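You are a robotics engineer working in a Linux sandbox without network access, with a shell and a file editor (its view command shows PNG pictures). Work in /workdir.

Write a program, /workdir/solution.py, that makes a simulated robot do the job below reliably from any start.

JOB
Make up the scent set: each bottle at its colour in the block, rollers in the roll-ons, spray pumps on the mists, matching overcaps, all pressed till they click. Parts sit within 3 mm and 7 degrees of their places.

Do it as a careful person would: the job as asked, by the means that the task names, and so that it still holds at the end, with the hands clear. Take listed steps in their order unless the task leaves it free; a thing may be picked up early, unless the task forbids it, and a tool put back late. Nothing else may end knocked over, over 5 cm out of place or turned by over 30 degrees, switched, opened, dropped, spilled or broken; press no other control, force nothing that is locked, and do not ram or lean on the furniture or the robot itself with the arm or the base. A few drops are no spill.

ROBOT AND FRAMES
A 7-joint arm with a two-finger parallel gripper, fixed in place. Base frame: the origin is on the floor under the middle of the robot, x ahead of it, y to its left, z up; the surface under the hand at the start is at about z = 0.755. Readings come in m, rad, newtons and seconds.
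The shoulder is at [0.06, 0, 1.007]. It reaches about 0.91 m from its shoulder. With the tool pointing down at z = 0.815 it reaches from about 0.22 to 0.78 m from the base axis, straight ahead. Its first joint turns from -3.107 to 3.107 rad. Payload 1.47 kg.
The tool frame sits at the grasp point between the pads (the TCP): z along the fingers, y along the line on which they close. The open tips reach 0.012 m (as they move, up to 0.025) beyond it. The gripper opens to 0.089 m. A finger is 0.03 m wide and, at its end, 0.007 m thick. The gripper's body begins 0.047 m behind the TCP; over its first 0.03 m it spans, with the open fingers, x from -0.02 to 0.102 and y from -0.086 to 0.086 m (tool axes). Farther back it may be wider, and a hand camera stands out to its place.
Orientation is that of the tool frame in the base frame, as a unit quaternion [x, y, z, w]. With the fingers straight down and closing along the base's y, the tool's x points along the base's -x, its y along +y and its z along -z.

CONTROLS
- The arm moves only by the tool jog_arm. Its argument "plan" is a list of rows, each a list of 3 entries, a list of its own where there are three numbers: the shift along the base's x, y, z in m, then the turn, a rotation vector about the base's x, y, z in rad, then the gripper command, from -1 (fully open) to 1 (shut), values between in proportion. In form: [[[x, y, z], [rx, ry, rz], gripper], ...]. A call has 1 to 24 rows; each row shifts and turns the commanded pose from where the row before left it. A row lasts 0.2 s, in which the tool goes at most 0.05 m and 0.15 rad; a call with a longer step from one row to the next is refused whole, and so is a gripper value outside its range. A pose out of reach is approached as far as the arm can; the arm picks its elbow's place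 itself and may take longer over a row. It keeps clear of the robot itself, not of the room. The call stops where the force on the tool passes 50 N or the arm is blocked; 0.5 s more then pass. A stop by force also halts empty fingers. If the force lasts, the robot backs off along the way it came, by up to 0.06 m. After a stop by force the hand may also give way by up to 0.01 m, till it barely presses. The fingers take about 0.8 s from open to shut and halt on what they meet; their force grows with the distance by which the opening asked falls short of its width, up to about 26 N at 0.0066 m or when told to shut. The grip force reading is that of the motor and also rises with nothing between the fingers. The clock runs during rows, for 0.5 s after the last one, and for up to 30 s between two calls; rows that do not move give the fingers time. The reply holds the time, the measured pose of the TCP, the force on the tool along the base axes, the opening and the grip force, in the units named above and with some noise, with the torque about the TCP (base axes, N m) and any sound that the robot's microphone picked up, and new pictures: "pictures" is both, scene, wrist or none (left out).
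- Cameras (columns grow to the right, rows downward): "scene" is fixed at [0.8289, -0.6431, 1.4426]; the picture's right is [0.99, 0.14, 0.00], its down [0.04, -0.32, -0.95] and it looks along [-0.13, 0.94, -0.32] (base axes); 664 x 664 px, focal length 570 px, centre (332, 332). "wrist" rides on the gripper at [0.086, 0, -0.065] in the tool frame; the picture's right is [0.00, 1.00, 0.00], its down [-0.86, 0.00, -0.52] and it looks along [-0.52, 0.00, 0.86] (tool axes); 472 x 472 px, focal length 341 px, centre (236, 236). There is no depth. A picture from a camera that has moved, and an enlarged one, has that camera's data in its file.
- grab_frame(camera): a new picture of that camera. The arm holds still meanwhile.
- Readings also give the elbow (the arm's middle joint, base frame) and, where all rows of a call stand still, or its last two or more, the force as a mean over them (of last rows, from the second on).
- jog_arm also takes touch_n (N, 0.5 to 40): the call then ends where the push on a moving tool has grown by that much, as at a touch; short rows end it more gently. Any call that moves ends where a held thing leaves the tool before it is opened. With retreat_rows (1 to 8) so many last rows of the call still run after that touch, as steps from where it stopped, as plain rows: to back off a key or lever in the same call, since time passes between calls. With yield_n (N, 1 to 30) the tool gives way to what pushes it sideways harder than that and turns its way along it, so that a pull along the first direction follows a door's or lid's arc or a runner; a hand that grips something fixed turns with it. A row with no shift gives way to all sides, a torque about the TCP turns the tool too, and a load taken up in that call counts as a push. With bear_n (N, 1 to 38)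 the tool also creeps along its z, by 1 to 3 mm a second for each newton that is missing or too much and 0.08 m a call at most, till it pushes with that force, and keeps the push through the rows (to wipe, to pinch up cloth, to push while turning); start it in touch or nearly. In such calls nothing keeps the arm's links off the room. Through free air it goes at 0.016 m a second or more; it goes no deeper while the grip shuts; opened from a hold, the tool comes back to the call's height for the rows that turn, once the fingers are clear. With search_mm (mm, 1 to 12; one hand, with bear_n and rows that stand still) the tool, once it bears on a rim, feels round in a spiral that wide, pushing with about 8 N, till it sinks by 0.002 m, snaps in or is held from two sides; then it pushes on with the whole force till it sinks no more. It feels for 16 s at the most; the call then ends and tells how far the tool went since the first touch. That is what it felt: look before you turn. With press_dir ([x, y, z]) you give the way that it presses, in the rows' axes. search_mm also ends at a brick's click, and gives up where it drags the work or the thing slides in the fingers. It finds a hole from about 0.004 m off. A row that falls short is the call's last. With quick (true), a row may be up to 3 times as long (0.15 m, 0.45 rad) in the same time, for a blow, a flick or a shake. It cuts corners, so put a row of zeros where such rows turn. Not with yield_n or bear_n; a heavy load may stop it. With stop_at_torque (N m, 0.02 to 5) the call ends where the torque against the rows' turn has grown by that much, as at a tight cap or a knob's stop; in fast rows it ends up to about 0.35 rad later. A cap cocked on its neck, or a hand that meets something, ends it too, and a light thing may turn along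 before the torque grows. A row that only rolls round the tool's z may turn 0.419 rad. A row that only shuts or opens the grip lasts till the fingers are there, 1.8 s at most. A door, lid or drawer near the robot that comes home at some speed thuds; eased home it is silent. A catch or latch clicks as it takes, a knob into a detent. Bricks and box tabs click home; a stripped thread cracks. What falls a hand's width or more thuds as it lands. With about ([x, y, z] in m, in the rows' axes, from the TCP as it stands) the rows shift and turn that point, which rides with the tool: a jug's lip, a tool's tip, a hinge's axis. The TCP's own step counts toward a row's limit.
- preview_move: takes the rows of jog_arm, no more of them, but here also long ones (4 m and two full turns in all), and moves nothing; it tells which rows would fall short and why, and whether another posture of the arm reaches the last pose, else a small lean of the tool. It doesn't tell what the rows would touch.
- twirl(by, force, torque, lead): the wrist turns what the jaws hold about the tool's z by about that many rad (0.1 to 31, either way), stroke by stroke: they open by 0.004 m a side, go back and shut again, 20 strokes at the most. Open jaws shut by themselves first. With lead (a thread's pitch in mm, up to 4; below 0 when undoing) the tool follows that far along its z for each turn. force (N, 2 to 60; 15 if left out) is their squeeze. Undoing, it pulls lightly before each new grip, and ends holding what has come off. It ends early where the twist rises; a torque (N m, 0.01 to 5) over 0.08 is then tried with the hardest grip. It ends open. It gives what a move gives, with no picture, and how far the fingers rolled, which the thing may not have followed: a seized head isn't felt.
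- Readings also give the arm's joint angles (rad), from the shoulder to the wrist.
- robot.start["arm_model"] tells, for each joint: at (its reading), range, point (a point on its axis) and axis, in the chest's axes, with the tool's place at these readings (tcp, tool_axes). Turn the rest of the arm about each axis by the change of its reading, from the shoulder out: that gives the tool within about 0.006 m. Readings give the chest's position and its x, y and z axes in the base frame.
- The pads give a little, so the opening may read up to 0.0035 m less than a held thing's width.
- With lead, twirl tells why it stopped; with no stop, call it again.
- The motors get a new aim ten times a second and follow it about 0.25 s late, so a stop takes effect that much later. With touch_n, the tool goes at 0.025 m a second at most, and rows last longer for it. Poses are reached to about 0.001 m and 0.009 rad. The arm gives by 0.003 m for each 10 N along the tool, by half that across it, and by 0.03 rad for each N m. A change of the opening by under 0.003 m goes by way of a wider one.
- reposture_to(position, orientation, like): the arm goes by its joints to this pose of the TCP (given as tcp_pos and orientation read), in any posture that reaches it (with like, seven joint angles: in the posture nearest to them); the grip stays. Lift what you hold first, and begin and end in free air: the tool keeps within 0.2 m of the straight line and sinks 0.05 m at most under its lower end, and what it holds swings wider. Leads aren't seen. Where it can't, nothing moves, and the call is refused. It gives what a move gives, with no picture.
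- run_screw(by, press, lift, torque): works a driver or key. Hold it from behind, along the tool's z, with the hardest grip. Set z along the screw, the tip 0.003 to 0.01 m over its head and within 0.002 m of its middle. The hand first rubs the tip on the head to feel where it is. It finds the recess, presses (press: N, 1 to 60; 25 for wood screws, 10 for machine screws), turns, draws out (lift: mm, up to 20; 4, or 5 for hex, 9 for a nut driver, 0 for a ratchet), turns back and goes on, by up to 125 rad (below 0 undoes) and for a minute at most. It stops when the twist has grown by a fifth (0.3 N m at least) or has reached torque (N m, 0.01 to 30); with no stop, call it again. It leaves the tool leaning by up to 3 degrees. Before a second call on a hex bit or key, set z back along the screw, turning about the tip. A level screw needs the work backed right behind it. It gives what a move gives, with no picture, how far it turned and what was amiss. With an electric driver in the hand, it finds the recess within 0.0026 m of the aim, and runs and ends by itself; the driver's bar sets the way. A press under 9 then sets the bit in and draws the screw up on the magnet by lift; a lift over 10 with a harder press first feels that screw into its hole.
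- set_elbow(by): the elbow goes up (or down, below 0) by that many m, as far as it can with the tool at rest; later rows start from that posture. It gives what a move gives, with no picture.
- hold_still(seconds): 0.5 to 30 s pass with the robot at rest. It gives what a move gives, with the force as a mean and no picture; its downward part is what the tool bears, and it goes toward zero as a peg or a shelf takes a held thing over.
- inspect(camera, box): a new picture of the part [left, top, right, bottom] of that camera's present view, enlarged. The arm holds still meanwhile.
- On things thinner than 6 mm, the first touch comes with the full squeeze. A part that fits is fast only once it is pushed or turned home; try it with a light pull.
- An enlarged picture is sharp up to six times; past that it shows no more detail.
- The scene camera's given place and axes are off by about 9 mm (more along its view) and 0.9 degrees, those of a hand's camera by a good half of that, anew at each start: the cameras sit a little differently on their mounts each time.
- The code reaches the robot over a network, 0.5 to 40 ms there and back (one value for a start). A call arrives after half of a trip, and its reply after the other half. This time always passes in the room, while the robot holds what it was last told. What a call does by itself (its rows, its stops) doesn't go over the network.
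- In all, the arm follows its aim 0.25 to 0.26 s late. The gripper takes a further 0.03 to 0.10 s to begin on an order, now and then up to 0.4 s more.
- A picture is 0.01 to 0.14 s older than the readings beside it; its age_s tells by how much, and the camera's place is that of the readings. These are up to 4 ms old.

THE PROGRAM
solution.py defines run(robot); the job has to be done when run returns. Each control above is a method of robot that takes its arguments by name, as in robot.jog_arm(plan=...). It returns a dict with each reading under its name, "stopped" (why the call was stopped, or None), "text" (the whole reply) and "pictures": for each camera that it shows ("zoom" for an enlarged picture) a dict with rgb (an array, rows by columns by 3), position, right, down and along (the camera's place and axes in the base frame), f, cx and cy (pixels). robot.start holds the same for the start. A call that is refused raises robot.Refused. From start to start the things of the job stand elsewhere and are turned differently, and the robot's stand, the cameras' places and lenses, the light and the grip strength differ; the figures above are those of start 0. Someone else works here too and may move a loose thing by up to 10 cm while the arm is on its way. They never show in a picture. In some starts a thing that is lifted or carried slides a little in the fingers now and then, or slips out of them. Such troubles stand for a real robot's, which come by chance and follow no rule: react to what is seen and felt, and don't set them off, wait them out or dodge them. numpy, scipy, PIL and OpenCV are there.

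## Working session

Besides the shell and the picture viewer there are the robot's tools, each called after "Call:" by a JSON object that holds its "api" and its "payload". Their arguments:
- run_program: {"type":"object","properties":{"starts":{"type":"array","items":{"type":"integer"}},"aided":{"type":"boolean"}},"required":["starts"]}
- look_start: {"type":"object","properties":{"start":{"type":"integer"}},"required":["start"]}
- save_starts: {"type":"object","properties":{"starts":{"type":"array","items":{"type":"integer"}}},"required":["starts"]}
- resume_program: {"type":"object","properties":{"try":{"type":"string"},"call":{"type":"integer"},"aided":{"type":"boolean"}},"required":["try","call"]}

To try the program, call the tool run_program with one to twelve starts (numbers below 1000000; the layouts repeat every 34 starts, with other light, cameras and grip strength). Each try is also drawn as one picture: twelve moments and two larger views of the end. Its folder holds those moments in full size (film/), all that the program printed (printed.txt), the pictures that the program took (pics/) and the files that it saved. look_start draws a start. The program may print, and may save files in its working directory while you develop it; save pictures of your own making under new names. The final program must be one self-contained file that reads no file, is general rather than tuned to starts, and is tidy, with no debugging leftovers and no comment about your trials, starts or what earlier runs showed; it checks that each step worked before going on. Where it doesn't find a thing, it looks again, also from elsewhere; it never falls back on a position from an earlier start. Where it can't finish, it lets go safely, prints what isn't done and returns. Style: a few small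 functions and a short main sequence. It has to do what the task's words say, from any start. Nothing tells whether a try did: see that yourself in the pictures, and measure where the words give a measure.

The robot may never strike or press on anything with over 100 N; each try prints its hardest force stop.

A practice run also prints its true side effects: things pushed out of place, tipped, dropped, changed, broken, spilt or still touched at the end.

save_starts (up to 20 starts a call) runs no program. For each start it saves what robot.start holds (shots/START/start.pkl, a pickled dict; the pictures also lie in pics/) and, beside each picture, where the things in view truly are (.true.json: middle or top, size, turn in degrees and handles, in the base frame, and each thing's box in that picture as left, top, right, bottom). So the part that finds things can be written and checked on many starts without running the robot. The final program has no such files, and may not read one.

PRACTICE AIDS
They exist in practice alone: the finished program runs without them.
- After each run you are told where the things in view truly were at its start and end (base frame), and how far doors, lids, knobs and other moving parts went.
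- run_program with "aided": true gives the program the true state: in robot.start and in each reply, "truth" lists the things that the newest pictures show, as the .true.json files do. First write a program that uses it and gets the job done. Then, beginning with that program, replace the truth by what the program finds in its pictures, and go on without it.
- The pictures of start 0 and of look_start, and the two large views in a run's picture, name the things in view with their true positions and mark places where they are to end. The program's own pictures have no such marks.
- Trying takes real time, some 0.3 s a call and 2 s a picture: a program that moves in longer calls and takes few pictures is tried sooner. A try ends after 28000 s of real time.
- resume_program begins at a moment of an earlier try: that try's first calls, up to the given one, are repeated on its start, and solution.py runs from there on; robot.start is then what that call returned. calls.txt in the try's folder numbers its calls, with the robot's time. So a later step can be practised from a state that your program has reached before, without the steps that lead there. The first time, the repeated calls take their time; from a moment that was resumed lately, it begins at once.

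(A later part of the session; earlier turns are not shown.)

```bash
cd /workdir; sed -n 1,480p solution.py
```

```text
"""Makes up the scent set: bottles into the block, then rollers, spray pumps and overcaps.

The wrist camera surveys the bench and is calibrated on the block's colour patches. Parts are
measured by fitting their turned outlines to close-ups from three sides; everything else on the
bench goes into a height map. Each grasp is chosen so that the hand is clear both at the part and
at its seat. A part that cannot be gripped that way is first laid down on a free spot.
"""
from collections import Counter
from contextlib import suppress
from dataclasses import dataclass, replace
from functools import cache
from itertools import product

import cv2
import numpy as np
from scipy.optimize import least_squares
from scipy.spatial.transform import Rotation

cv2.setNumThreads(1)
RNG = np.random.default_rng(0)
MM = 1e-3
X, Y, UP = np.eye(3)

# Hue in degrees, tolerance and least saturation of each colour after white balance.
COLOURS = {"pink": (340, 18, 0.33), "blue": (213, 18, 0.5), "yellow": (45, 8, 0.6),
           "purple": (263, 18, 0.33), "green": (135, 18, 0.3)}
# The same for wood, and a colour that matches nothing: a white part in the hand's shadow is fitted by edges alone.
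WOOD, NO_COLOUR = (32, 14, 0.3), (0, 1, 2)

# The block: its top and the floor of its holes over the table, and offsets from the patches.
BLOCK_TOP, HOLE_FLOOR, PITCH, HOLE_OFFSET = 27.5 * MM, 9 * MM, 50 * MM, 28.35 * MM
BLOCK_OUTLINE = np.array([[-130, -24], [130, -24], [130, 57], [-130, 57]]) * MM
BOARD_TOP, RACK_TOP, GLASS_TOP = 9 * MM, 22 * MM, 65 * MM
LEVELS = np.array([0, BOARD_TOP, BLOCK_TOP])

# Maps of the bench: corner in the base frame, side and cell size.
MAP_CORNER, MAP_SIZE, CELL = np.array([-0.26, -0.3]), 1.26, 1.5 * MM

# The hand: pads in tool x and z, play beside a part, and heights over the table.
PAD_MIDDLE, PAD_TIPS = 5.5 * MM, np.array([[-15, 0, 25], [15, 0, 25]]) * MM
OPEN, PLAY = 0.089, 3.5 * MM
TRAVEL, HOVER = 0.155, 0.105
STILL, SPINS = np.zeros((2, 3)), np.radians(np.arange(0, 360, 15))

# Rings of the survey: distance from the shoulder, first and last bearing in degrees, pictures, pitch.
RINGS = (0.36, 0, 95, 6, 0.0), (0.5, 98, -6, 9, 0.0), (0.64, -8, 100, 10, 0.0), (0.78, 100, -8, 10, -0.09)

# Scores at which a fit counts as seated, as worth a second look, as a part and as beyond doubt.
SEATED_SCORE, DOUBTFUL_SCORE, LEAST_SCORE, SURE_SCORE = 0.4, 0.47, 0.6, 0.68

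# Tries for each part, and seconds for the job.
TRIES, TIME_LIMIT = 7, 3000


class Setback(Exception):
    """A step did not work out and has to be tried afresh."""


class Refusal(Setback):
    """The robot would not make a move."""


class Loss(Setback):
    """Something is no longer where it was, so that the bench has to be surveyed again."""


# ---------------------------------------------------------------- geometry

def unit(v):
    v = np.asarray(v, float)
    return v / np.maximum(np.linalg.norm(v, axis=-1, keepdims=True), 1e-12)


def heading(angle):
    return np.stack([np.cos(angle), np.sin(angle), 0 * angle], -1)


def frame(z, x):
    """Axes as columns, with the given z and an x as near to the given one as can be."""
    z = unit(z)
    y = unit(np.cross(z, x))
    return np.stack([np.cross(y, z), y, z], -1)


def turn(rotvec):
    return Rotation.from_rotvec(rotvec).as_matrix()


def apart(a, b):
    """Level distance between two points."""
    return np.linalg.norm(a[..., :2] - b[..., :2], axis=-1)


def ramp(value, zero, one):
    return np.clip((value - zero) / (one - zero), 0, 1)


def blur(image, sigma):
    return cv2.GaussianBlur(image, (0, 0), sigma)


def disc(radius):
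    return cv2.getStructuringElement(cv2.MORPH_ELLIPSE, (2 * radius + 1,) * 2)


# ---------------------------------------------------------------- the parts

class Shape:
    """A turned part, given in mm by height over its foot and radius.

    rims are circles that show as edges, bands are (from, to, weight) stretches in the part's own
    colour, seat is the foot's final height over the table and entry where it meets its host.
    """

    def __init__(self, name, outline, rims, bands, seat, entry):
        self.name, self.seat, self.entry = name, seat * MM, entry * MM
        self.heights, self.radii = np.array(outline, float).T * MM
        self.length = self.heights[-1]
        marks = np.array([*side_marks(outline), *rim_marks(rims), *self.band_marks(bands)], np.float32)
        self.points, self.tangents = marks[:, :3] * MM, marks[:, 3:6] * MM
        self.on_side, self.paint = marks[:, 6], marks[:, 7]
        self.visible = self.visibility()
        self.points[:, 0] -= self.length / 2

    def radius(self, height):
        return np.interp(height, self.heights, self.radii, left=0, right=0)

    def band_marks(self, bands):
        for low, high, weight in bands:
            for h, angle in product(np.linspace(low, high, 3), (-0.95, 0, 0.95)):
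                r = self.radius(h * MM) / MM
                yield h, r * np.cos(angle), r * np.sin(angle), 0, 0, 0, 0, weight

    def visibility(self):
        """Which marks the part itself leaves in sight, for elevations in steps of 5 degrees."""
        elevation, way = np.radians(np.arange(-90, 91, 5))[:, None, None], np.arange(1, 60) * MM
        height = self.points[:, :1] + way * np.sin(elevation)
        radius = np.hypot(self.points[:, 1:2] + way * np.cos(elevation), self.points[:, 2:])
        return ~(radius < self.radius(height) - 0.25 * MM).any(2)

    def depth(self, axis):
        """How far the lowest point is under the middle."""
        rise = axis[..., 2:]
        return np.max(self.radii * np.sqrt(abs(1 - rise ** 2)) - (self.heights - self.length / 2) * rise, -1)


def side_marks(outline):
    for (h0, r0), (h1, r1) in zip(outline, outline[1:]):
        count = int(np.ceil((h1 - h0) / 3.5)) if h1 - h0 > 2 else 0
        for step, side in product(range(count), (-1, 1)):
            dh, dr = (h1 - h0) / count, (r1 - r0) / count
            yield h0 + (step + 0.5) * dh, 0, side * (r0 + (step + 0.5) * dr), dh, 0, side * dr, 1, 0


def rim_marks(rims):
    for h, r in rims:
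        step = np.pi / np.ceil(0.7 * r)
        for angle in np.arange(step / 2, 2 * np.pi, step):
            x, y = r * np.cos(angle), r * np.sin(angle)
            yield h, x, y, 0, -y * step, x * step, 0, 0


def overcap(height, bore):
    return Shape("overcap", [(0, 12.4), (height - 1, 12.4), (height, 11.5)],
                 [(0, 12.4), (0, bore), (height - 1.2, 12.4), (height, 11.2)],
                 [(2, height - 3, 1)], seat=57.5, entry=86)


BOTTLE = Shape("bottle", [(0, 10.5), (1.5, 12), (47.3, 12), (48, 11), (48, 7.2), (60, 7.2)],
               [(0.7, 11.4), (16.5, 12.1), (44.7, 12.1), (60, 7.1), (60, 4.9)],
               [(18, 43, 1), (3, 13, -0.5), (51, 59, -0.5)], seat=9, entry=27.5)
ROLLER = Shape("roller", [(0, 3.5), (1.8, 4.8), (7.3, 4.8), (7.3, 7.2), (16.8, 7.2), (19, 5.7), (19, 4.9),
                          (21.3, 3.7), (23, 0)],
               [(0.5, 4), (7.3, 7.2), (16.8, 7.2), (19, 5)], [(9, 16, 1.65), (20.3, 22, -0.5)], seat=61.7, entry=69)
PUMP = Shape("spray pump", [(0, 1), (2, 1.6), (35, 1.6), (40, 4.2), (46, 4.2), (46, 9.4), (58.2, 9.4), (60, 7.6),
                            (60, 6.5), (71, 6.5), (72, 5.5)],
             [(0, 1), (46, 9.4), (58.5, 9.3), (71.5, 6.2)], [(3, 33, 1.2), (62, 71.7, 2)], seat=15, entry=69)
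ROLL_ON_CAP, MIST_CAP = overcap(33, 8.8), overcap(37, 10.6)


@dataclass(eq=False)
class Part:
    """A part's middle and its axis from foot to top, in the base frame or, when held, the tool's."""
    shape: Shape
    colour: str | None
    middle: np.ndarray
    axis: np.ndarray
    score: float = 0.0

    def cloud(self):
        """Points that fill the part."""
        height = np.linspace(0, self.shape.length, round(self.shape.length / (2 * MM)))[:, None, None]
        ring = heading(np.arange(16) * np.pi / 8) @ frame(self.axis, [0.3, 0.5, 0.1]).T
        offsets = self.shape.radius(height) * np.r_[ring, 0.55 * ring, 0.1 * ring[::4]]
        return np.concatenate(self.middle + (height - self.shape.length / 2) * self.axis + offsets)

    def covers(self, point, margin):
        return apart(self.cloud(), point).min() < margin

    def moved(self, position, axes):
        return replace(self, middle=position + axes @ self.middle, axis=axes @ self.axis)

    def seen_from(self, position, axes):
        return self.moved(-axes.T @ position, axes.T)


def best_first(parts):
    return sorted(parts, key=lambda part: -part.score)


# ---------------------------------------------------------------- pictures

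@dataclass
class Lens:
    """The wrist camera's place in the tool frame, and how its true axes differ from the given ones."""
    eye: np.ndarray
    twist: np.ndarray
    white: np.ndarray
    fingers: np.ndarray = None


class View:
    def __init__(self, picture, tcp, tool_axes, lens):
        self.rgb, self.tcp, self.tool_axes, self.lens = picture["rgb"], tcp, tool_axes, lens
        self.f, self.axes = picture["f"], frame(picture["along"], picture["right"])
        self.matrix = np.array([[self.f, 0, picture["cx"] - 0.5], [0, self.f, picture["cy"] - 0.5], [0, 0, 1]])

    @property
    def eye(self):
        return self.tcp + self.tool_axes @ self.lens.eye

    @property
    def projection(self):
        return self.matrix @ self.axes.T @ self.tool_axes @ self.lens.twist.T @ self.tool_axes.T

    def image(self):
        return (self.rgb / self.lens.white).astype(np.float32)

    def project(self, points):
        rays = (points - self.eye) @ self.projection.T
        return rays[..., :2] / np.maximum(rays[..., 2:], 1e-3)

    def on_level(self, pixels, level):
        rays = np.insert(np.asarray(pixels, float), 2, 1, axis=-1) @ np.linalg.inv(self.projection).T
        return self.eye + rays * (level - self.eye[2]) / rays[..., 2:]

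    def resample(self, image, origin, right, down, size, outside=0):
        """The image as it falls on a plane, given by its first pixel and the steps to the next ones."""
        warp = self.projection @ np.stack([right, down, origin - self.eye], 1)
        return cv2.warpPerspective(image, warp, size, flags=cv2.INTER_LINEAR | cv2.WARP_INVERSE_MAP,
                                   borderValue=(outside,) * 4)

    def background(self, points, margin=4):
        """The pixels that show neither the open fingers nor these points."""
        mask, pixels = np.zeros(self.rgb.shape[:2], np.uint8), self.project(points).round().astype(int)
        mask[tuple(pixels[((pixels >= 0) & (pixels < len(mask))).all(1)].T[::-1])] = 1
        return (cv2.dilate(mask, disc(margin)) == 0) & ~self.lens.fingers


def likeness(image, colour):
    """How well each pixel matches a colour, given by name or as in COLOURS; None stands for white."""
    hue, saturation, value = cv2.split(cv2.cvtColor(image, cv2.COLOR_RGB2HSV))
    if colour is None:
        greenish = (image @ np.float32([-0.5, 1, -0.5])) / (value + 0.01)
        return ramp(saturation, 0.22, 0.13) * ramp(value, 0.28, 0.42) * ramp(greenish, 0.07, 0.04)
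    own, tolerance, least = COLOURS.get(colour, colour)
    off = abs((hue - own + 180) % 360 - 180) / tolerance
    return ramp(off, 1.25, 0.75) * ramp(saturation, least - 0.05, least + 0.05) * ramp(value, 0.05, 0.1)


def gradients(image):
    return cv2.Sobel(image, -1, 1, 0, scale=1 / 8), cv2.Sobel(image, -1, 0, 1, scale=1 / 8)


def edge_field(image):
    """Edge directions as doubled angles, with faint and strong edges brought to a like strength."""
    gx, gy = map(np.nan_to_num, gradients(blur(np.log(image + 0.1), 0.8)))
    doubled = cv2.merge([(gx * gx - gy * gy).sum(2), 2 * (gx * gy).sum(2)])
    strength = np.sqrt(np.hypot(doubled[..., 0], doubled[..., 1])) + 1e-6
    return doubled / (strength * (blur(strength, 3) + 0.5 * strength + 0.015))[..., None]


def sparkle(image, scale):
    """High where the brightness changes in all directions, low on plain surfaces and straight edges."""
    gx, gy = gradients(blur(np.log(image[..., 1] + 0.15), 0.7))
    xx, xy, yy = (blur(term, scale) for term in (gx * gx, gx * gy, gy * gy))
    return scale * np.sqrt(np.maximum((xx + yy) / 2 - np.hypot((xx - yy) / 2, xy), 0))


def white_blobs(image):
    return np.tanh(sparkle(image, 3) / 0.12) * blur(likeness(image, None), 2) ** 2


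def paint(image, colour, pixel):
    """How well each pixel matches a part's own colour. Bright steel does not pass for white."""
    steel = 0 if colour else np.tanh((sparkle(image, 0.7 * MM / pixel) / 0.06) ** 2)
    return likeness(image, colour) * (1 - steel)


# ---------------------------------------------------------------- fitting parts to pictures

class Focus:
    """Views re-aimed at one spot, in which many poses of a shape can be scored at once."""

    def __init__(self, views, spot, half, pixel, colour, softness, gap=np.inf):
        self.spot, self.size, self.gap, tiles, cameras = spot, 2 * int(half / pixel), gap, [], []
        for view in views:
            axes, distance = frame(spot - view.eye, view.tool_axes[:, 1]), np.linalg.norm(spot - view.eye)
            right, down = axes.T[:2] * pixel
            image = blur(view.image(), 0.4 * view.f * pixel / distance)
            image = view.resample(image, spot - (right + down) * self.size / 2, right, down, (self.size,) * 2, np.nan)
            tiles.append(blur(np.dstack([edge_field(image), paint(np.nan_to_num(image), colour, pixel)]), softness))
            cameras.append((view.eye - spot, axes * [distance / pixel, distance / pixel, 1]))
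        self.tiles = np.concatenate(tiles)
        self.eyes, self.cameras = (np.array(column, np.float32) for column in zip(*cameras))

    def project(self, shape, middles, axes):
        """Pixels, tangents and visibility of the shape's marks, by view, pose and mark."""
        axes = axes.astype(np.float32)
        to_eye = self.eyes[:, None] - (middles - self.spot).astype(np.float32)
        along = np.sum(to_eye * axes, -1, keepdims=True)
        across = to_eye - along * axes
        distance = np.linalg.norm(across, axis=-1, keepdims=True) + 1e-6
        basis = np.stack([np.broadcast_to(axes, across.shape), across / distance, np.cross(axes, across) / distance], 2)
        basis = (basis @ self.cameras[:, None]).swapaxes(2, 3)
        bulge = shape.on_side * shape.points[:, 2] ** 3 / 2 / np.maximum(distance, 0.03) ** 2
        rays = basis @ shape.points.T + basis[..., 2:] * bulge[:, :, None] - (to_eye @ self.cameras)[..., None]
        x, y = np.moveaxis(rays[:, :, :2] / rays[:, :, 2:], 2, 0) + self.size / 2
        elevation = (np.arctan2(along - shape.points[:, 0], distance) * 36 / np.pi + 18.5).astype(int)
        tx, ty = np.moveaxis(basis[:, :, :2] @ shape.tangents.T, 2, 0)
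        visible = shape.visible & (abs(shape.points[:, 2]) < self.gap)
        return x, y, tx, ty, visible[elevation, np.arange(len(shape.points))]

    def score(self, shape, middles, axes):
        """The match of edges and colour for each pose. Of many views, the worst may be blocked and do not count."""
        x, y, tx, ty, seen = self.project(shape, middles, axes)
        y = y.clip(0, self.size - 1) + self.size * np.arange(len(y), dtype=np.float32)[:, None, None]
        found = cv2.remap(self.tiles, np.concatenate(x), np.concatenate(y), cv2.INTER_LINEAR).reshape(*x.shape, 3)
        length = np.hypot(tx, ty)
        agreement = (found[..., 0] * (ty * ty - tx * tx) - found[..., 1] * 2 * tx * ty) / (length + 1e-6)
        edges = (agreement * seen).sum(2) / (length * seen).sum(2)
        painted = (found[..., 2] * seen) @ shape.paint / (seen @ np.sign(shape.paint).clip(0) + 1e-3)
        return np.sort(edges + 0.3 * np.minimum(painted, 1), 0)[len(x) // 5 * 2:].mean(0)


def climb(score, middles, axes, spreads, lever, keep, brood=16):
    """Improves each of the best few poses by ever smaller random steps. Returns middles, axes and scores."""
    scores = np.concatenate([score(middles[n:n + 500], axes[n:n + 500]) for n in range(0, len(axes), 500)])
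    best = np.argsort(-scores)[:keep]
    middles, axes, scores = middles[best], axes[best], scores[best]
    for spread in spreads:
        steps = RNG.normal(0, spread, (2, brood, *axes.shape)) * RNG.uniform(0.2, 1.3, (brood, len(axes), 1))
        new_middles, new_axes = middles + steps[0], unit(axes + steps[1] / lever)
        new_scores = score(new_middles.reshape(-1, 3), new_axes.reshape(-1, 3)).reshape(brood, -1)
        best = np.r_[scores[None], new_scores].argmax(0), np.arange(len(axes))
        middles, axes, scores = (np.r_[old[None], new][best] for old, new in
                                 ((middles, new_middles), (axes, new_axes), (scores, new_scores)))
    order = np.argsort(-scores)
    return middles[order], axes[order], scores[order]


def resting_poses(shape, spot, table, lying):
    """Random ways for the shape to lie or lean over the spot, or else to stand on either end."""
    count = int(1e5 * shape.length) + 1000 if lying else 1000
    lean = RNG.normal(0, 0.3, count) * (RNG.random(count) < 0.4)
    tilt = (np.pi / 2 + lean if lying else RNG.choice([0, np.pi], count, p=[0.7, 0.3]))[:, None]
    axes = heading(RNG.uniform(0, 2 * np.pi, count)) * np.sin(tilt) + UP * np.cos(tilt)
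    middles = spot + RNG.normal(0, 4 * MM, (count, 3)) + axes * RNG.uniform(-0.45, 0.3, (count, 1)) * shape.length
    middles[:, 2] = table + RNG.choice(LEVELS, count, p=[0.5, 0.42, 0.08]) + shape.depth(axes)
    return middles, axes


def fit_resting(views, spot, table, shape, colour):
    """The best lying and the best standing pose of a shape at the spot."""
    def on(place, half, pixel, softness):
        focus = Focus(views, place, half, pixel, colour, softness)
        def score(middles, axes):
            gap = middles[:, 2] - shape.depth(axes) - table
            afloat = ramp(abs(gap[:, None] - LEVELS).min(1), 2.5 * MM, 7 * MM)
            on_tip = ramp(axes[:, 2], -0.4, -0.7) * (shape.radii[-1] == 0)
            return focus.score(shape, middles, axes) - 20 * np.maximum(0, -2 * MM - gap) - 0.05 * afloat - 0.1 * on_tip
        return score
    rough, lever = on(spot, 0.025 + 0.7 * shape.length, shape.radii.max() / 18, 1.8), shape.length / 3
    for lying, keep in ((True, 40), (False, 12)):
        poses = climb(rough, *resting_poses(shape, spot, table, lying), np.geomspace(2, 0.8, 5) * MM, lever, keep, 10)
        poses = climb(rough, np.r_[poses[0], poses[0]], np.r_[poses[1], -poses[1]], [0.7 * MM] * 3, lever, keep // 3)
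        sharp = on(poses[0][0], 0.02 + shape.length / 2, 0.25 * MM, 1.0)
        poses = climb(sharp, *poses[:2], np.geomspace(0.8, 0.3, 5) * MM, lever, keep // 4)
        either_way = poses[0][[0, 1, 0]], poses[1][[0, 1, 0]] * [[1], [1], [-1]]
        middles, axes, scores = climb(sharp, *either_way, np.geomspace(0.4, 0.07, 9) * MM, lever, 3, 20)
        if axes[0, 2] > 0.98:
            middles, axes, _ = climb(sharp, middles[:1], UP[None], np.geomspace(0.4, 0.07, 6) * MM, np.inf, 1, 20)
        yield Part(shape, colour, middles[0], axes[0], scores[0])


def right_way_up(views, cap):
    """The cap with its foot at the open end, which looks uneven where the closed end is smooth."""
    doubt = 0.0
    for view, side in product(views, (-1, 1)):
        end = cap.middle + side * cap.axis * cap.shape.length / 2
        facing = side * unit(view.eye - end) @ cap.axis
        if facing > 0.2:
            down, right = frame(cap.axis, view.eye - end).T[:2] * 2 * MM
            face = view.resample(blur(view.image().max(2), 1.5), end - 5.5 * right - 1.5 * down, right, down, (12, 4))
            doubt += side * facing * np.log(abs(np.diff(np.log(face + 0.02), 2)).mean() / 0.06 + 1e-3)
    return replace(cap, axis=-cap.axis) if doubt > 0 else cap


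def fit_in_place(views, part):
    """The best score of a part within about a millimetre of where it should be."""
    focus = Focus(views, part.middle, 0.045, 0.3 * MM, part.colour, 1.2)
    def score(middles, axes):
        return focus.score(part.shape, middles, axes) - 0.03 * np.sum((middles - part.middle) ** 2, 1) / MM ** 2
    return climb(score, part.middle[None], part.axis[None], [0.5 * MM] * 4, np.inf, 1, 40)[2][0]


def fit_held(view, part, closing, least):
    """Where a part is between pads that close along a direction: as given, unless it is seen to have slid that far."""
    in_plane, lever = np.eye(3) - np.outer(closing, closing), part.shape.length / 3
    def on(pixel):
        focus = Focus([view], part.middle, 0.05, pixel, part.colour or NO_COLOUR, 1.5, 0.85 * part.shape.radii.max())
        def score(middles, axes):
            off = middles - part.middle
            astray = (off @ closing / MM) ** 2 + (axes @ closing / 0.03) ** 2
            slid = np.linalg.norm(off * [2, 2, 1], axis=1) / (10 * MM) + np.linalg.norm(axes - part.axis, axis=1) / 0.3
            return focus.score(part.shape, middles, axes) - 0.03 * astray - 0.05 * slid
        return score
    spread = RNG.random((2500, 1))
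    middles = part.middle + spread * RNG.normal(0, 8 * MM, (2500, 3)) @ in_plane
    axes = unit(part.axis + spread * RNG.normal(0, 0.2, (2500, 3)) @ in_plane)
    middles, axes, _ = climb(on(0.5 * MM), middles, axes, np.geomspace(1.2, 0.4, 5) * MM, lever, 20)
    sharp = on(0.2 * MM)
    middles, axes, scores = climb(sharp, middles, axes, np.geomspace(0.6, 0.07, 12) * MM, lever, 6, 24)
    unmoved = climb(sharp, part.middle[None], part.axis[None], [0.25 * MM] * 3, lever, 1, 40)[2]
    sight, swung = unit(part.middle - view.eye), (axes[0] - part.axis) * part.shape.length / 2
    way = sum(np.linalg.norm(np.cross(shift, sight)) for shift in (middles[0] - part.middle, swung))
    if way < least or scores[0] - unmoved[0] < 0.015 * least / MM:
        return part
    return replace(part, middle=middles[0], axis=axes[0])


# ---------------------------------------------------------------- the block

@dataclass
class Block:
    """The block's frame: its origin is the middle patch, x runs along the patches, y to the holes."""
    origin: np.ndarray
    yaw: float
    order: list

    def point(self, x, y):
        return self.origin + x * heading(self.yaw) + y * heading(self.yaw + np.pi / 2)

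    def place(self, colour, y=0.0):
        return self.point(PITCH * (self.order.index(colour) - 2), y)

    def outline(self, margin=0.0):
        return np.array([self.point(*corner) for corner in BLOCK_OUTLINE + margin * np.sign(BLOCK_OUTLINE)])

    def cloud(self, front=-24, back=57, depth=BLOCK_TOP):
        """Points that fill the block, or its slice between two distances in mm from the patches."""
        x, y, z = np.mgrid[-130:131:4, front:back + 1:4, 0:depth / MM + 1:4.5].reshape(3, -1, 1) * MM
        return self.point(x, y) - z * UP

    def label(self, view, pixel=0.5 * MM):
        """The strip from 40 mm before the patches to 40 mm behind them, as seen from straight above."""
        steps = (pixel * heading(self.yaw + angle) for angle in (0, np.pi / 2))
        return view.resample(view.image()[..., 1].copy(), self.point(-0.125, -0.04), *steps, (500, 160), np.nan)

    def unmoved(self, view):
        """Whether a view shows a good part of some patch in its place, with none of its colour beside it."""
        along, across = (MM * heading(self.yaw + angle) for angle in (0, np.pi / 2))
        for colour in self.order:
            corner = self.place(colour) - 27 * along - 10 * across
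            seen = view.resample(likeness(blur(view.image(), 0.7), colour), corner, along, across, (55, 21)) > 0.4
            if seen.sum() > 200 and seen.sum() < seen[3:-3, 3:-3].sum() + 10:
                return True
        return False
```

```bash
cd /workdir; sed -n 481,940p solution.py
```

```text
def patches(view, level):
    """The view, colour and middle pixel of each colour patch that is seen whole."""
    image = blur(view.image(), 0.7)
    for colour in COLOURS:
        mask = (likeness(image, colour) > 0.4).astype(np.uint8)
        for contour in cv2.findContours(mask, cv2.RETR_EXTERNAL, cv2.CHAIN_APPROX_NONE)[0]:
            if len(contour) > 60 and 0 < contour.min() and contour.max() < len(mask) - 1:
                middle, sides, _ = cv2.minAreaRect((view.on_level(contour[:, 0], level)[:, :2] / MM).astype(np.float32))
                if 41 < max(sides) < 50 and 8 < min(sides) < 14:
                    yield view, colour, view.project(np.append(np.array(middle) * MM, level))


def guess_block(sightings, level):
    """A first pose of the block and the order of its colours, with the holes on the darker side."""
    places = {colour: [view.on_level(pixel, level) for view, seen, pixel in sightings if seen == colour]
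              for colour in COLOURS}
    if not all(places.values()):
        raise Setback("the block was not found")
    places = {colour: np.median(points, 0) for colour, points in places.items()}
    middle = np.mean(list(places.values()), 0)
    along = np.linalg.svd(np.array(list(places.values())) - middle)[2][0]
    order = sorted(places, key=lambda colour: places[colour] @ along)
    block = Block(middle, np.arctan2(along[1], along[0]), order)
    label = np.nanmedian([block.label(view) for view, _, _ in sightings], 0)
    if np.nanmedian(label[98:110]) > np.nanmedian(label[50:62]):
        return Block(middle, block.yaw + np.pi, order[::-1])
    return block


def fit_block(block, sightings, lens=None):
    """Fits the block to its patches; with a lens, also its height and the camera's mounting."""
    def misses(x):
        block.origin[:2], block.yaw = x[:2], x[2]
        if lens:
            block.origin[2], lens.eye, lens.twist = x[3], eye + x[4:7], turn(x[7:])
        offsets = [view.project(block.place(colour)) - pixel for view, colour, pixel in sightings]
        return np.concatenate([*offsets, 30 * x[4:]])
    x, eye = np.r_[block.origin[:2], block.yaw, [block.origin[2]] + [0] * 6 if lens else []], lens and lens.eye
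    x = least_squares(misses, x, loss="soft_l1", x_scale=MM).x
    x = least_squares(misses, x, loss="cauchy", f_scale=0.7, x_scale=MM).x
    return np.median(abs(misses(x)))


def read_mists(block, views):
    """The two colours with the shorter word under their patch: MIST rather than ROLL-ON."""
    words = np.nanmedian([block.label(view) for view in views], 0)[46:62].reshape(16, 5, 100)
    ink = 1 - np.nanmin(words, 0) / np.nanpercentile(words, 90, axis=(0, 2))[:, None]
    ends = ink[:, 9:15].mean(1) + ink[:, -15:-9].mean(1)
    return tuple(block.order[index] for index in np.argsort(ends)[:2])


# ---------------------------------------------------------------- maps of the bench

def cells(points, cell=CELL):
    """Column and row of points in a map."""
    return ((points[..., :2] - MAP_CORNER) / cell).round().astype(int).clip(0, round(MAP_SIZE / cell) - 1)


def overlay(views, images, level, cell=CELL):
    """Sum, sum of squares and count of the images as they fall on a level. Zero pixels do not count."""
    sums = np.zeros((3, *[round(MAP_SIZE / cell)] * 2), np.float32)
    for view, image in zip(views, images):
        corners = cells(view.on_level(list(product((0, len(image)), repeat=2)), level), cell)
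        low, high = corners.min(0), corners.max(0) + 1
        tile = view.resample(image, np.append(MAP_CORNER + low * cell, level), *np.eye(3)[:2] * cell, high - low)
        for total, term in zip(sums, (tile, tile * tile, tile != 0)):
            total[low[1]:high[1], low[0]:high[0]] += term
    return sums


def places(mask, levels, cell=CELL):
    """The points of a map's chosen cells, at one level or at a level for each cell."""
    return np.c_[MAP_CORNER + cell * np.argwhere(mask)[:, ::-1], np.broadcast_to(levels, mask.shape)[mask]]


def average(views, measure, levels, known, cell=CELL):
    """For each level, a map of the views' mean of a measure, leaving out what the known points hide."""
    images = [(measure(blur(view.image(), 0.6)) + 1e-3) * view.background(known) for view in views]
    for level in levels:
        total, _, count = overlay(views, images, level, cell)
        yield total / (count + 0.3)


def likely_spots(views, table, colour, known):
    """Places where white parts or parts of a colour may be, the likeliest first."""
    cell, levels, found = 3 * MM, table + np.array([13, 22, 32, 43, 75]) * MM, []
    measure = white_blobs if colour is None else lambda image: likeness(image, colour)
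    for level, votes in zip(levels, average(views, measure, levels, known, cell)):
        votes = blur(votes, 1.3) - 0.7 * blur(votes, 8)
        peaks = (votes == cv2.dilate(votes, disc(3))) & (votes > 0.06)
        found += zip(votes[peaks], places(peaks, level, cell))
    spots = []
    for _, spot in sorted(found, key=lambda item: -item[0])[:300]:
        if not spots or apart(spot, np.array(spots)).min() > 0.018:
            spots.append(spot)
    return spots


def height_map(views, table, known):
    """Heights over the table of all that is not known: where the views' fine details coincide.

    Details that match at a low level are taken out before the high levels are tried.
    """
    details = []
    for view in views:
        grey = np.log(view.image() + 0.15).mean(2)
        details.append(np.tanh((blur(grey, 0.6) - blur(grey, 1.9)) / 0.05) * view.background(known))
    heights, best = 0.0, 0.05
    for height in np.r_[0:66:3, 66:126:4]:
        if height == 36:
            matched = places(best > 0.25, table + heights)
            details = [detail * view.background(matched, 1) for view, detail in zip(views, details)]
        total, squares, count = overlay(views, details, table + height * MM)
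        shared = blur((total * total - squares) / np.maximum(count * (count - 1), 1), 1.3)
        match = shared / (blur(squares / np.maximum(count, 1), 1.3) + 0.05) - 0.7 / np.sqrt(count + 0.1)
        heights, best = np.where(match > best, height * MM, heights), np.maximum(best, match)
    heights = cv2.medianBlur(np.where(heights > BOARD_TOP + 4 * MM, heights, 0).astype(np.float32), 3)
    _, labels, sizes, _ = cv2.connectedComponentsWithStats((heights > 0).astype(np.uint8))
    heights[sizes[labels, cv2.CC_STAT_AREA] < 20] = 0
    return heights


def woodwork(views, table, known):
    """Heights of the flat boards and of the smaller rack, which is taken to be full of clear glass bottles."""
    wood, = average(views, lambda image: likeness(image, WOOD), [table + BOARD_TOP], known)
    wood = cv2.morphologyEx((wood > 0.5).astype(np.uint8), cv2.MORPH_CLOSE, disc(4))
    rack = np.zeros_like(wood)
    for contour in cv2.findContours(wood, cv2.RETR_EXTERNAL, cv2.CHAIN_APPROX_SIMPLE)[0]:
        if 0.012 < cv2.contourArea(cv2.convexHull(contour)) * CELL ** 2 < 0.023:
            cv2.fillConvexPoly(rack, cv2.convexHull(contour), 1)
    boards = cv2.morphologyEx(wood, cv2.MORPH_CLOSE, disc(8))
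    return np.max([BOARD_TOP * boards, RACK_TOP * rack, GLASS_TOP * cv2.erode(rack, disc(8))], 0).astype(np.float32)


def bare_table(views, table, known):
    """The cells in which the views show plain, bright table top."""
    def plainness(image):
        slope = np.hypot(*gradients(blur(image[..., 1], 1)))
        return likeness(image, None) * ramp(slope, 0.03, 0.01) * ramp(image[..., 1], 0.5, 0.85)
    plain, = average(views, plainness, [table], known)
    return cv2.morphologyEx((plain > 0.55).astype(np.uint8), cv2.MORPH_CLOSE, disc(2)) > 0


def raised(heights, table, block, parts):
    """A height map with the block and the parts put in."""
    tops = np.zeros_like(heights)
    for cloud in map(Part.cloud, parts):
        np.maximum.at(tops, tuple(cells(cloud).T[::-1]), cloud[:, 2] - table)
    solid = cv2.fillConvexPoly(np.zeros_like(heights), cells(block.outline(2 * MM)), BLOCK_TOP)
    return np.max([heights, solid, cv2.dilate(tops, disc(2))], 0)


class Obstacles:
    """The heights round a place, shrunk and grown by several margins, to judge how clear the hand is."""
    MARGINS, WEIGHTS = (-2, 0, 2, 4, 7), np.array([4, 2, 0.9, 0.4, 0.2])

    def __init__(self, heights, table, place):
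        self.low, high = cells(place - 0.25), cells(place + 0.25)
        near = heights[self.low[1]:high[1], self.low[0]:high[0]] + np.float32(table)
        self.layers = np.dstack([(cv2.erode if margin < 0 else cv2.dilate)(near, disc(abs(margin)))
                                 for margin in self.MARGINS])

    def cost(self, points):
        column, row = np.moveaxis((cells(points) - self.low).clip(0, np.array(self.layers.shape[1::-1]) - 1), -1, 0)
        overlap = (self.layers[row, column] - points[..., 2:]).max(-2)
        return ramp(overlap, -1.5 * MM, 0.5 * MM) @ self.WEIGHTS + 40 * overlap[..., 0].clip(0, None)


# ---------------------------------------------------------------- the arm

class Arm:
    """The arm's kinematics, for many poses at once."""

    def __init__(self, start):
        model, chest = start["arm_model"], np.array(start["chest position"])
        self.zero, self.limits = np.array(model["at"]), np.array(model["range"]) + [0.1, -0.1]
        self.pivots, self.hinges = np.array(model["point"]) + chest, unit(model["axis"])
        self.tcp, self.tool_axes = np.array(model["tcp"]) + chest, np.array(model["tool_axes"]).T
        self.shoulder = self.pivots[0]

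    def forward(self, joints):
        axes, shift, pivots, hinges = np.tile(np.eye(3), (len(joints), 1, 1)), 0, [], []
        for pivot, hinge, angles in zip(self.pivots, self.hinges, (joints - self.zero).T):
            pivots.append(axes @ pivot + shift)
            hinges.append(axes @ hinge)
            axes = axes @ turn(np.outer(angles, hinge))
            shift = pivots[-1] - axes @ pivot
        return axes @ self.tcp + shift, axes @ self.tool_axes, np.stack(pivots, 1), np.stack(hinges, 1)

    def solve(self, positions, axes):
        """Joint angles with the elbow up for each pose, and whether the pose is well within reach."""
        wrists = positions - 0.2 * axes[:, :, 2] - self.shoulder
        rest = np.tile([0, 0.4, 0, 1.4, 0, 0.9, 0], (len(positions), 1))
        rest[:, 0] = np.arctan2(wrists[:, 1], wrists[:, 0])
        joints = rest.copy()
        for step in range(40):
            tcp, reached, pivots, hinges = self.forward(joints)
            fingers = reached[:, :, 2]
            slopes = np.dstack([np.cross(hinges, tcp[:, None] - pivots), np.cross(hinges, fingers[:, None]) / 4])[:, :6]
            pull = (rest - joints)[:, :6] * [0, 0, 0.15, 0, 0.1, 0] * (step < 32)
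            miss = np.c_[positions - tcp, (axes[:, :, 2] - fingers) / 4] - np.einsum("nji,nj->ni", slopes, pull)
            damped = np.linalg.solve(slopes.swapaxes(1, 2) @ slopes + 2e-4 * np.eye(6), miss[..., None])
            change = pull + (slopes @ damped)[..., 0]
            change *= 0.35 / np.maximum(abs(change).max(1, keepdims=True), 0.35)
            joints[:, :6] = (joints[:, :6] + change).clip(*self.limits[:6].T)
        joints[:, 6] = np.arctan2(*(np.sum(axes[:, :, 0] * reached[:, :, index], 1) for index in (1, 0)))
        span = np.linalg.norm(pivots[:, 5] - self.shoulder, axis=1)
        within = (np.linalg.norm(miss, axis=1) < 2 * MM) & (abs(joints[:, 6]) < self.limits[6, 1] - 0.1)
        return joints, within & (0.24 < span) & (span < 0.642)

    def outward(self, point):
        return unit((point - self.shoulder) * [1, 1, 0])


@cache
def hand_points(opening):
    """Points on the outside of the fingers, the gripper's body and the camera, in the tool frame."""
    pad = [(x, 25) for x in range(-15, 16, 5)] + list(product((-15, 15), (19, 12, 4, -5, -14)))
    finger = [(x, y, z) for x, z in pad for y in (0, 7)] + list(product((-8, 0, 8), [13], (17, 5)))
    links, housing = ((14, 18, -22), (6, 28, -28), (6, 39, -37), (6, 50, -46)), ((22, -45), (38, -90), (44, -150))
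    finger += [(side * x, y, z) for side in (-1, 1) for x, y, z in links]
    fingers = [(x, side * (opening / MM / 2 + y), z) for x, y, z in finger for side in (-1, 1)]
    body = [(side * x, y, z) for side in (-1, 1) for x, z in housing for y in range(-52, 53, 13)]
    boxes = list(product((-57, 77, 110), (-22, 0, 22), (-64, -85, -105)))
    return np.array(fingers + body + boxes) * MM


def way_in(axes):
    """The direction nearest to straight up in which the pads slide past a part."""
    return unit(UP - axes[2, 1] * axes[:, 1])


def lifted(position, axes, level, held=None):
    """The position, raised till the hand and what it holds are wholly over a level."""
    points = hand_points(OPEN) if held is None else np.r_[hand_points(OPEN), held.cloud()]
    lift = level - position[..., 2] - (axes[..., 2, :] @ points.T).min(-1)
    return position + np.multiply.outer(np.maximum(lift, 0), UP)


class Hand:
    """Moves the tool and takes the wrist camera's pictures."""

    def __init__(self, robot):
        self.robot, self.state, self.arm = robot, robot.start, Arm(robot.start)
        self.opening, self.held, self.gripped, self.held_width, self.clicked = OPEN, None, None, 0.0, False
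        picture = robot.start["pictures"]["wrist"]
        self.table, self.lens = 0.755, Lens(self.axes.T @ (picture["position"] - self.position), np.eye(3), np.ones(3))
        self.camera = {**picture, "axes": self.axes.T @ frame(picture["along"], picture["right"])}

    @property
    def position(self):
        return np.array(self.state["tcp_pos"])

    @property
    def axes(self):
        return Rotation.from_quat(self.state["orientation"]).as_matrix()

    def call(self, control, **arguments):
        try:
            self.state = control(**arguments)
        except self.robot.Refused as refusal:
            raise Refusal(f"a move was refused: {refusal}")
        self.clicked |= "snap" in str(self.state.get("heard"))
        if self.held and self.state["gripper_width"] < max(self.held_width - 4 * MM, 0.6 * MM):
            self.held = None
            raise Loss("the part slipped out of the fingers")
        return self.state

    def jog(self, rows, **options):
        plan = [[shift.tolist(), rotvec.tolist(), float(1 - 2 * self.opening / OPEN)] for shift, rotvec in rows]
        return self.call(self.robot.jog_arm, plan=plan, **options)

    def move(self, position, axes=None, step=0.025, **options):
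        """Goes in a straight line and returns how far the tool stays from the goal."""
        shift = position - self.position
        rotvec = np.zeros(3) if axes is None else Rotation.from_matrix(axes @ self.axes.T).as_rotvec()
        count = int(max(np.linalg.norm(shift) / step, np.linalg.norm(rotvec) / 0.12)) + 1
        self.jog([(shift / count, rotvec / count)] * count, **options)
        return np.linalg.norm(position - self.position)

    def feel(self, position, axes=None, force=3):
        """Moves slowly, stops at a touch and tells whether the tool got there."""
        miss = self.move(position, axes, touch_n=force)
        if miss > 1.5 * MM and not self.state["stopped"]:
            miss = self.move(position, axes, touch_n=force)
        return miss < (3 if self.state["stopped"] else 5) * MM

    def grip(self, opening):
        self.opening, self.held = min(opening, OPEN), None
        return self.jog([STILL])["gripper_width"]

    def press(self, force, **options):
        self.jog([STILL] * 7, bear_n=force, press_dir=[0, 0, -1], **options)

    def take(self, held, aside):
        """Notes a part that the pads have just centred between them, and draws it out of its place."""
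        axis = np.sign(held.axis) * Y if abs(held.axis[1]) > 0.5 else unit(held.axis * (X + UP))
        self.held = self.gripped = replace(held, middle=held.middle * (X + UP), axis=axis)
        self.held_width = self.state["gripper_width"]
        if aside.any():
            self.move(self.position + aside, step=0.004)
        self.move(self.position + 0.025 * way_in(self.axes), step=0.008)

    def let_go(self, width):
        """Opens a little and slides off a part of that width."""
        self.grip(max(width, self.state["gripper_width"] - PLAY) + 2 * PLAY)
        self.move(self.position + 0.025 * way_in(self.axes), step=0.008)
        self.clear()

    def clear(self):
        self.rise(TRAVEL)
        if self.opening < OPEN and not self.held:
            self.grip(OPEN)

    def aloft(self, position, axes, height):
        """The nearest position in reach that is so high over the table, and the joint angles for it."""
        position = lifted(position, axes, self.table + height, self.held)
        positions = position - np.outer(np.linspace(0, 0.24, 13), self.arm.outward(position))
        joints, within = self.arm.solve(positions, np.tile(axes, (len(positions), 1, 1)))
        return positions[within.argmax()], joints[within.argmax()]

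    def rise(self, height):
        """Goes straight up clear of everything near, then on to a height over the table."""
        if lifted(self.position, self.axes, self.table + height - 5 * MM, self.held)[2] > self.position[2]:
            hover, aloft = self.hover(self.position, self.axes), self.aloft(self.position, self.axes, height)[0]
            if apart(hover, aloft) > MM:
                self.move(hover)
            self.move(aloft)

    def hover(self, position, axes):
        return lifted(position, axes, self.table + HOVER, self.held)

    def swing(self, position, axes, joints):
        self.call(self.robot.reposture_to, position=position.tolist(), like=joints.tolist(),
                  orientation=Rotation.from_matrix(axes).as_quat().tolist())

    def glide(self, position, axes, joints):
        """Goes gently in a straight line, turning the tool the way that leads to these joint angles."""
        start = np.array(self.state["joint angles"])
        count = int(max(np.linalg.norm(joints - start) / 0.08, np.linalg.norm(position - self.position) / 0.025)) + 2
        turns = self.arm.forward(np.linspace(start, joints, count))[1]
        turns[0], turns[-1] = self.axes, axes
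        shifts = np.diff(self.hover(np.linspace(self.position, position, count), turns), axis=0)
        rows = list(zip(shifts, Rotation.from_matrix(turns[1:] @ turns[:-1].swapaxes(1, 2)).as_rotvec()))
        for first in range(0, len(rows), 24):
            if self.jog(rows[first:first + 24])["stopped"]:
                return

    def travel(self, position, axes):
        """Goes over a place: low and gently with a part, else by the joints. If one way fails, the other is tried."""
        for way, height in [(self.glide, HOVER), (self.swing, TRAVEL)][::1 if self.held else -1]:
            self.rise(height)
            goal, joints = self.aloft(position, axes, height)
            with suppress(Refusal):
                way(goal, axes, joints)
            if np.linalg.norm(self.position - goal) < 0.012 and np.trace(self.axes.T @ axes) > 2.99:
                return
        raise Setback("the arm did not get to its goal")

    def stop_at(self, position, axes):
        """Travels and lets the arm come to rest for a picture."""
        self.travel(position, axes)
        self.call(self.robot.hold_still, seconds=0.5)

    def go_over(self, position, axes):
        self.travel(position, axes)
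        self.move(self.hover(position, axes), axes, step=0.015)

    def look(self):
        return View(self.robot.grab_frame(camera="wrist")["pictures"]["wrist"], self.position, self.axes, self.lens)

    def station(self, eye, bearing, pitch=0.0):
        """Takes a picture from a place, looking down and pitched towards the bearing."""
        along = bearing * np.sin(pitch) - UP * np.cos(pitch)
        axes = frame(along, np.cross(bearing, UP)) @ self.camera["axes"].T
        self.stop_at(eye - axes @ self.lens.eye, axes)
        return self.look()

    def close_up(self, spot, half):
        """An enlarged picture of a spot, or of the part of the view that is nearest to it."""
        ray = self.camera["axes"].T @ (self.axes.T @ (spot - self.position) - self.lens.eye)
        size, scale = len(self.camera["rgb"]), self.camera["f"] / max(ray[2], 0.03)
        reach = min(scale * half, size / 2)
        pixel = (scale * ray[:2] + size / 2).clip(reach, size - reach)
        reply = self.robot.inspect(camera="wrist", box=np.r_[pixel - reach, pixel + reach].tolist())
        return View(reply["pictures"]["zoom"], self.position, self.axes, self.lens)

    def look_round(self, spot, sides=3):
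        """Close-ups of a spot from several sides, with the tool leaning as little as the reach allows."""
        leans, outward = np.linspace(0, 0.75, 6)[:, None], self.arm.outward(spot)
        for roll in np.linspace(1, -1, sides) * np.copysign(0.85 + sides / 4, self.state["joint angles"][6]):
            axes = frame(outward * np.sin(leans) - UP * np.cos(leans), outward) @ turn(roll * UP)
            positions = spot + 0.035 * axes[:, :, 0] - axes[:, :, 2] * (self.table + 0.18 - spot[2]) / np.cos(leans)
            within = self.arm.solve(positions, axes)[1]
            choice = within.argmax() if within.any() else -1
            self.stop_at(positions[choice], axes[choice])
            yield self.close_up(spot, 0.07)

    def carried(self):
        """The held part in the base frame."""
        return self.held.moved(self.position, self.axes)

    def check_hold(self, least):
        """Looks whether a part that is held by its sides has slid so far since the grip, and takes its new place."""
        self.held = self.gripped
        if abs(self.held.axis[1]) < 0.5:
            part = fit_held(self.close_up(self.carried().middle, 0.05), self.carried(), self.axes[:, 1], least)
            self.held = part.seen_from(self.position, self.axes)

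    def sees(self, part, least):
        """Whether a part is in its place, by a look from where the hand is or else from all round."""
        return (fit_in_place([self.close_up(part.middle, 0.05)], part) > least
                or fit_in_place(list(self.look_round(part.middle)), part) > least)


# ---------------------------------------------------------------- what is on the bench

class Bench:
    """The block, the loose parts, the jobs that are done and the heights of all else.

    A job is a shape and the colour of the place in the block at which it belongs.
    """

    def __init__(self, hand):
        self.hand, self.block, self.loose, self.mishaps = hand, None, [], []
        self.jobs, self.done, self.tries, self.detours = [], [], Counter(), 0
        self.heights = self.bare = None
        self.known_table, self.stale = [], True

    def seat(self, shape, colour):
        """A part as it is to end."""
        middle = self.block.place(colour, HOLE_OFFSET) + (shape.seat + shape.length / 2 - BLOCK_TOP) * UP
        return Part(shape, None if shape in (ROLLER, PUMP) else colour, middle, UP)

    def parts(self):
        return self.loose + [self.seat(*job) for job in self.done]

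    def next_jobs(self):
        """The jobs of the earliest step that can still be tried and whose host is in place."""
        left = [job for job in self.jobs if job not in self.done]
        ready = [job for job in left if self.tries[job] < TRIES and job == next(j for j in left if j[1] == job[1])]
        return [job for job in ready if job[0].name == ready[0][0].name]

    def missing(self, colour):
        """The shapes of which more parts of a colour are needed than are known."""
        needed = Counter(job[0] for job in self.jobs if job not in self.done and self.seat(*job).colour == colour)
        return needed - Counter(part.shape for part in self.loose if part.colour == colour)

    def trouble(self, place):
        """How many grasps have failed near a place."""
        return sum(apart(place, failed) < 0.02 for failed, _ in self.mishaps)

    def obstacles(self, place, without=None):
        """What is in the way round a place. It is taken to be a little larger where grasps have failed."""
        parts = [part for part in self.parts() if without is None or apart(part.middle, without.middle) > 2 * MM]
        heights = cv2.dilate(self.heights, disc(min(self.trouble(place), 2)))
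        return Obstacles(raised(heights, self.hand.table, self.block, parts), self.hand.table, place)

    def sweep(self):
        """Pictures of the whole bench, from slightly different places each time."""
```

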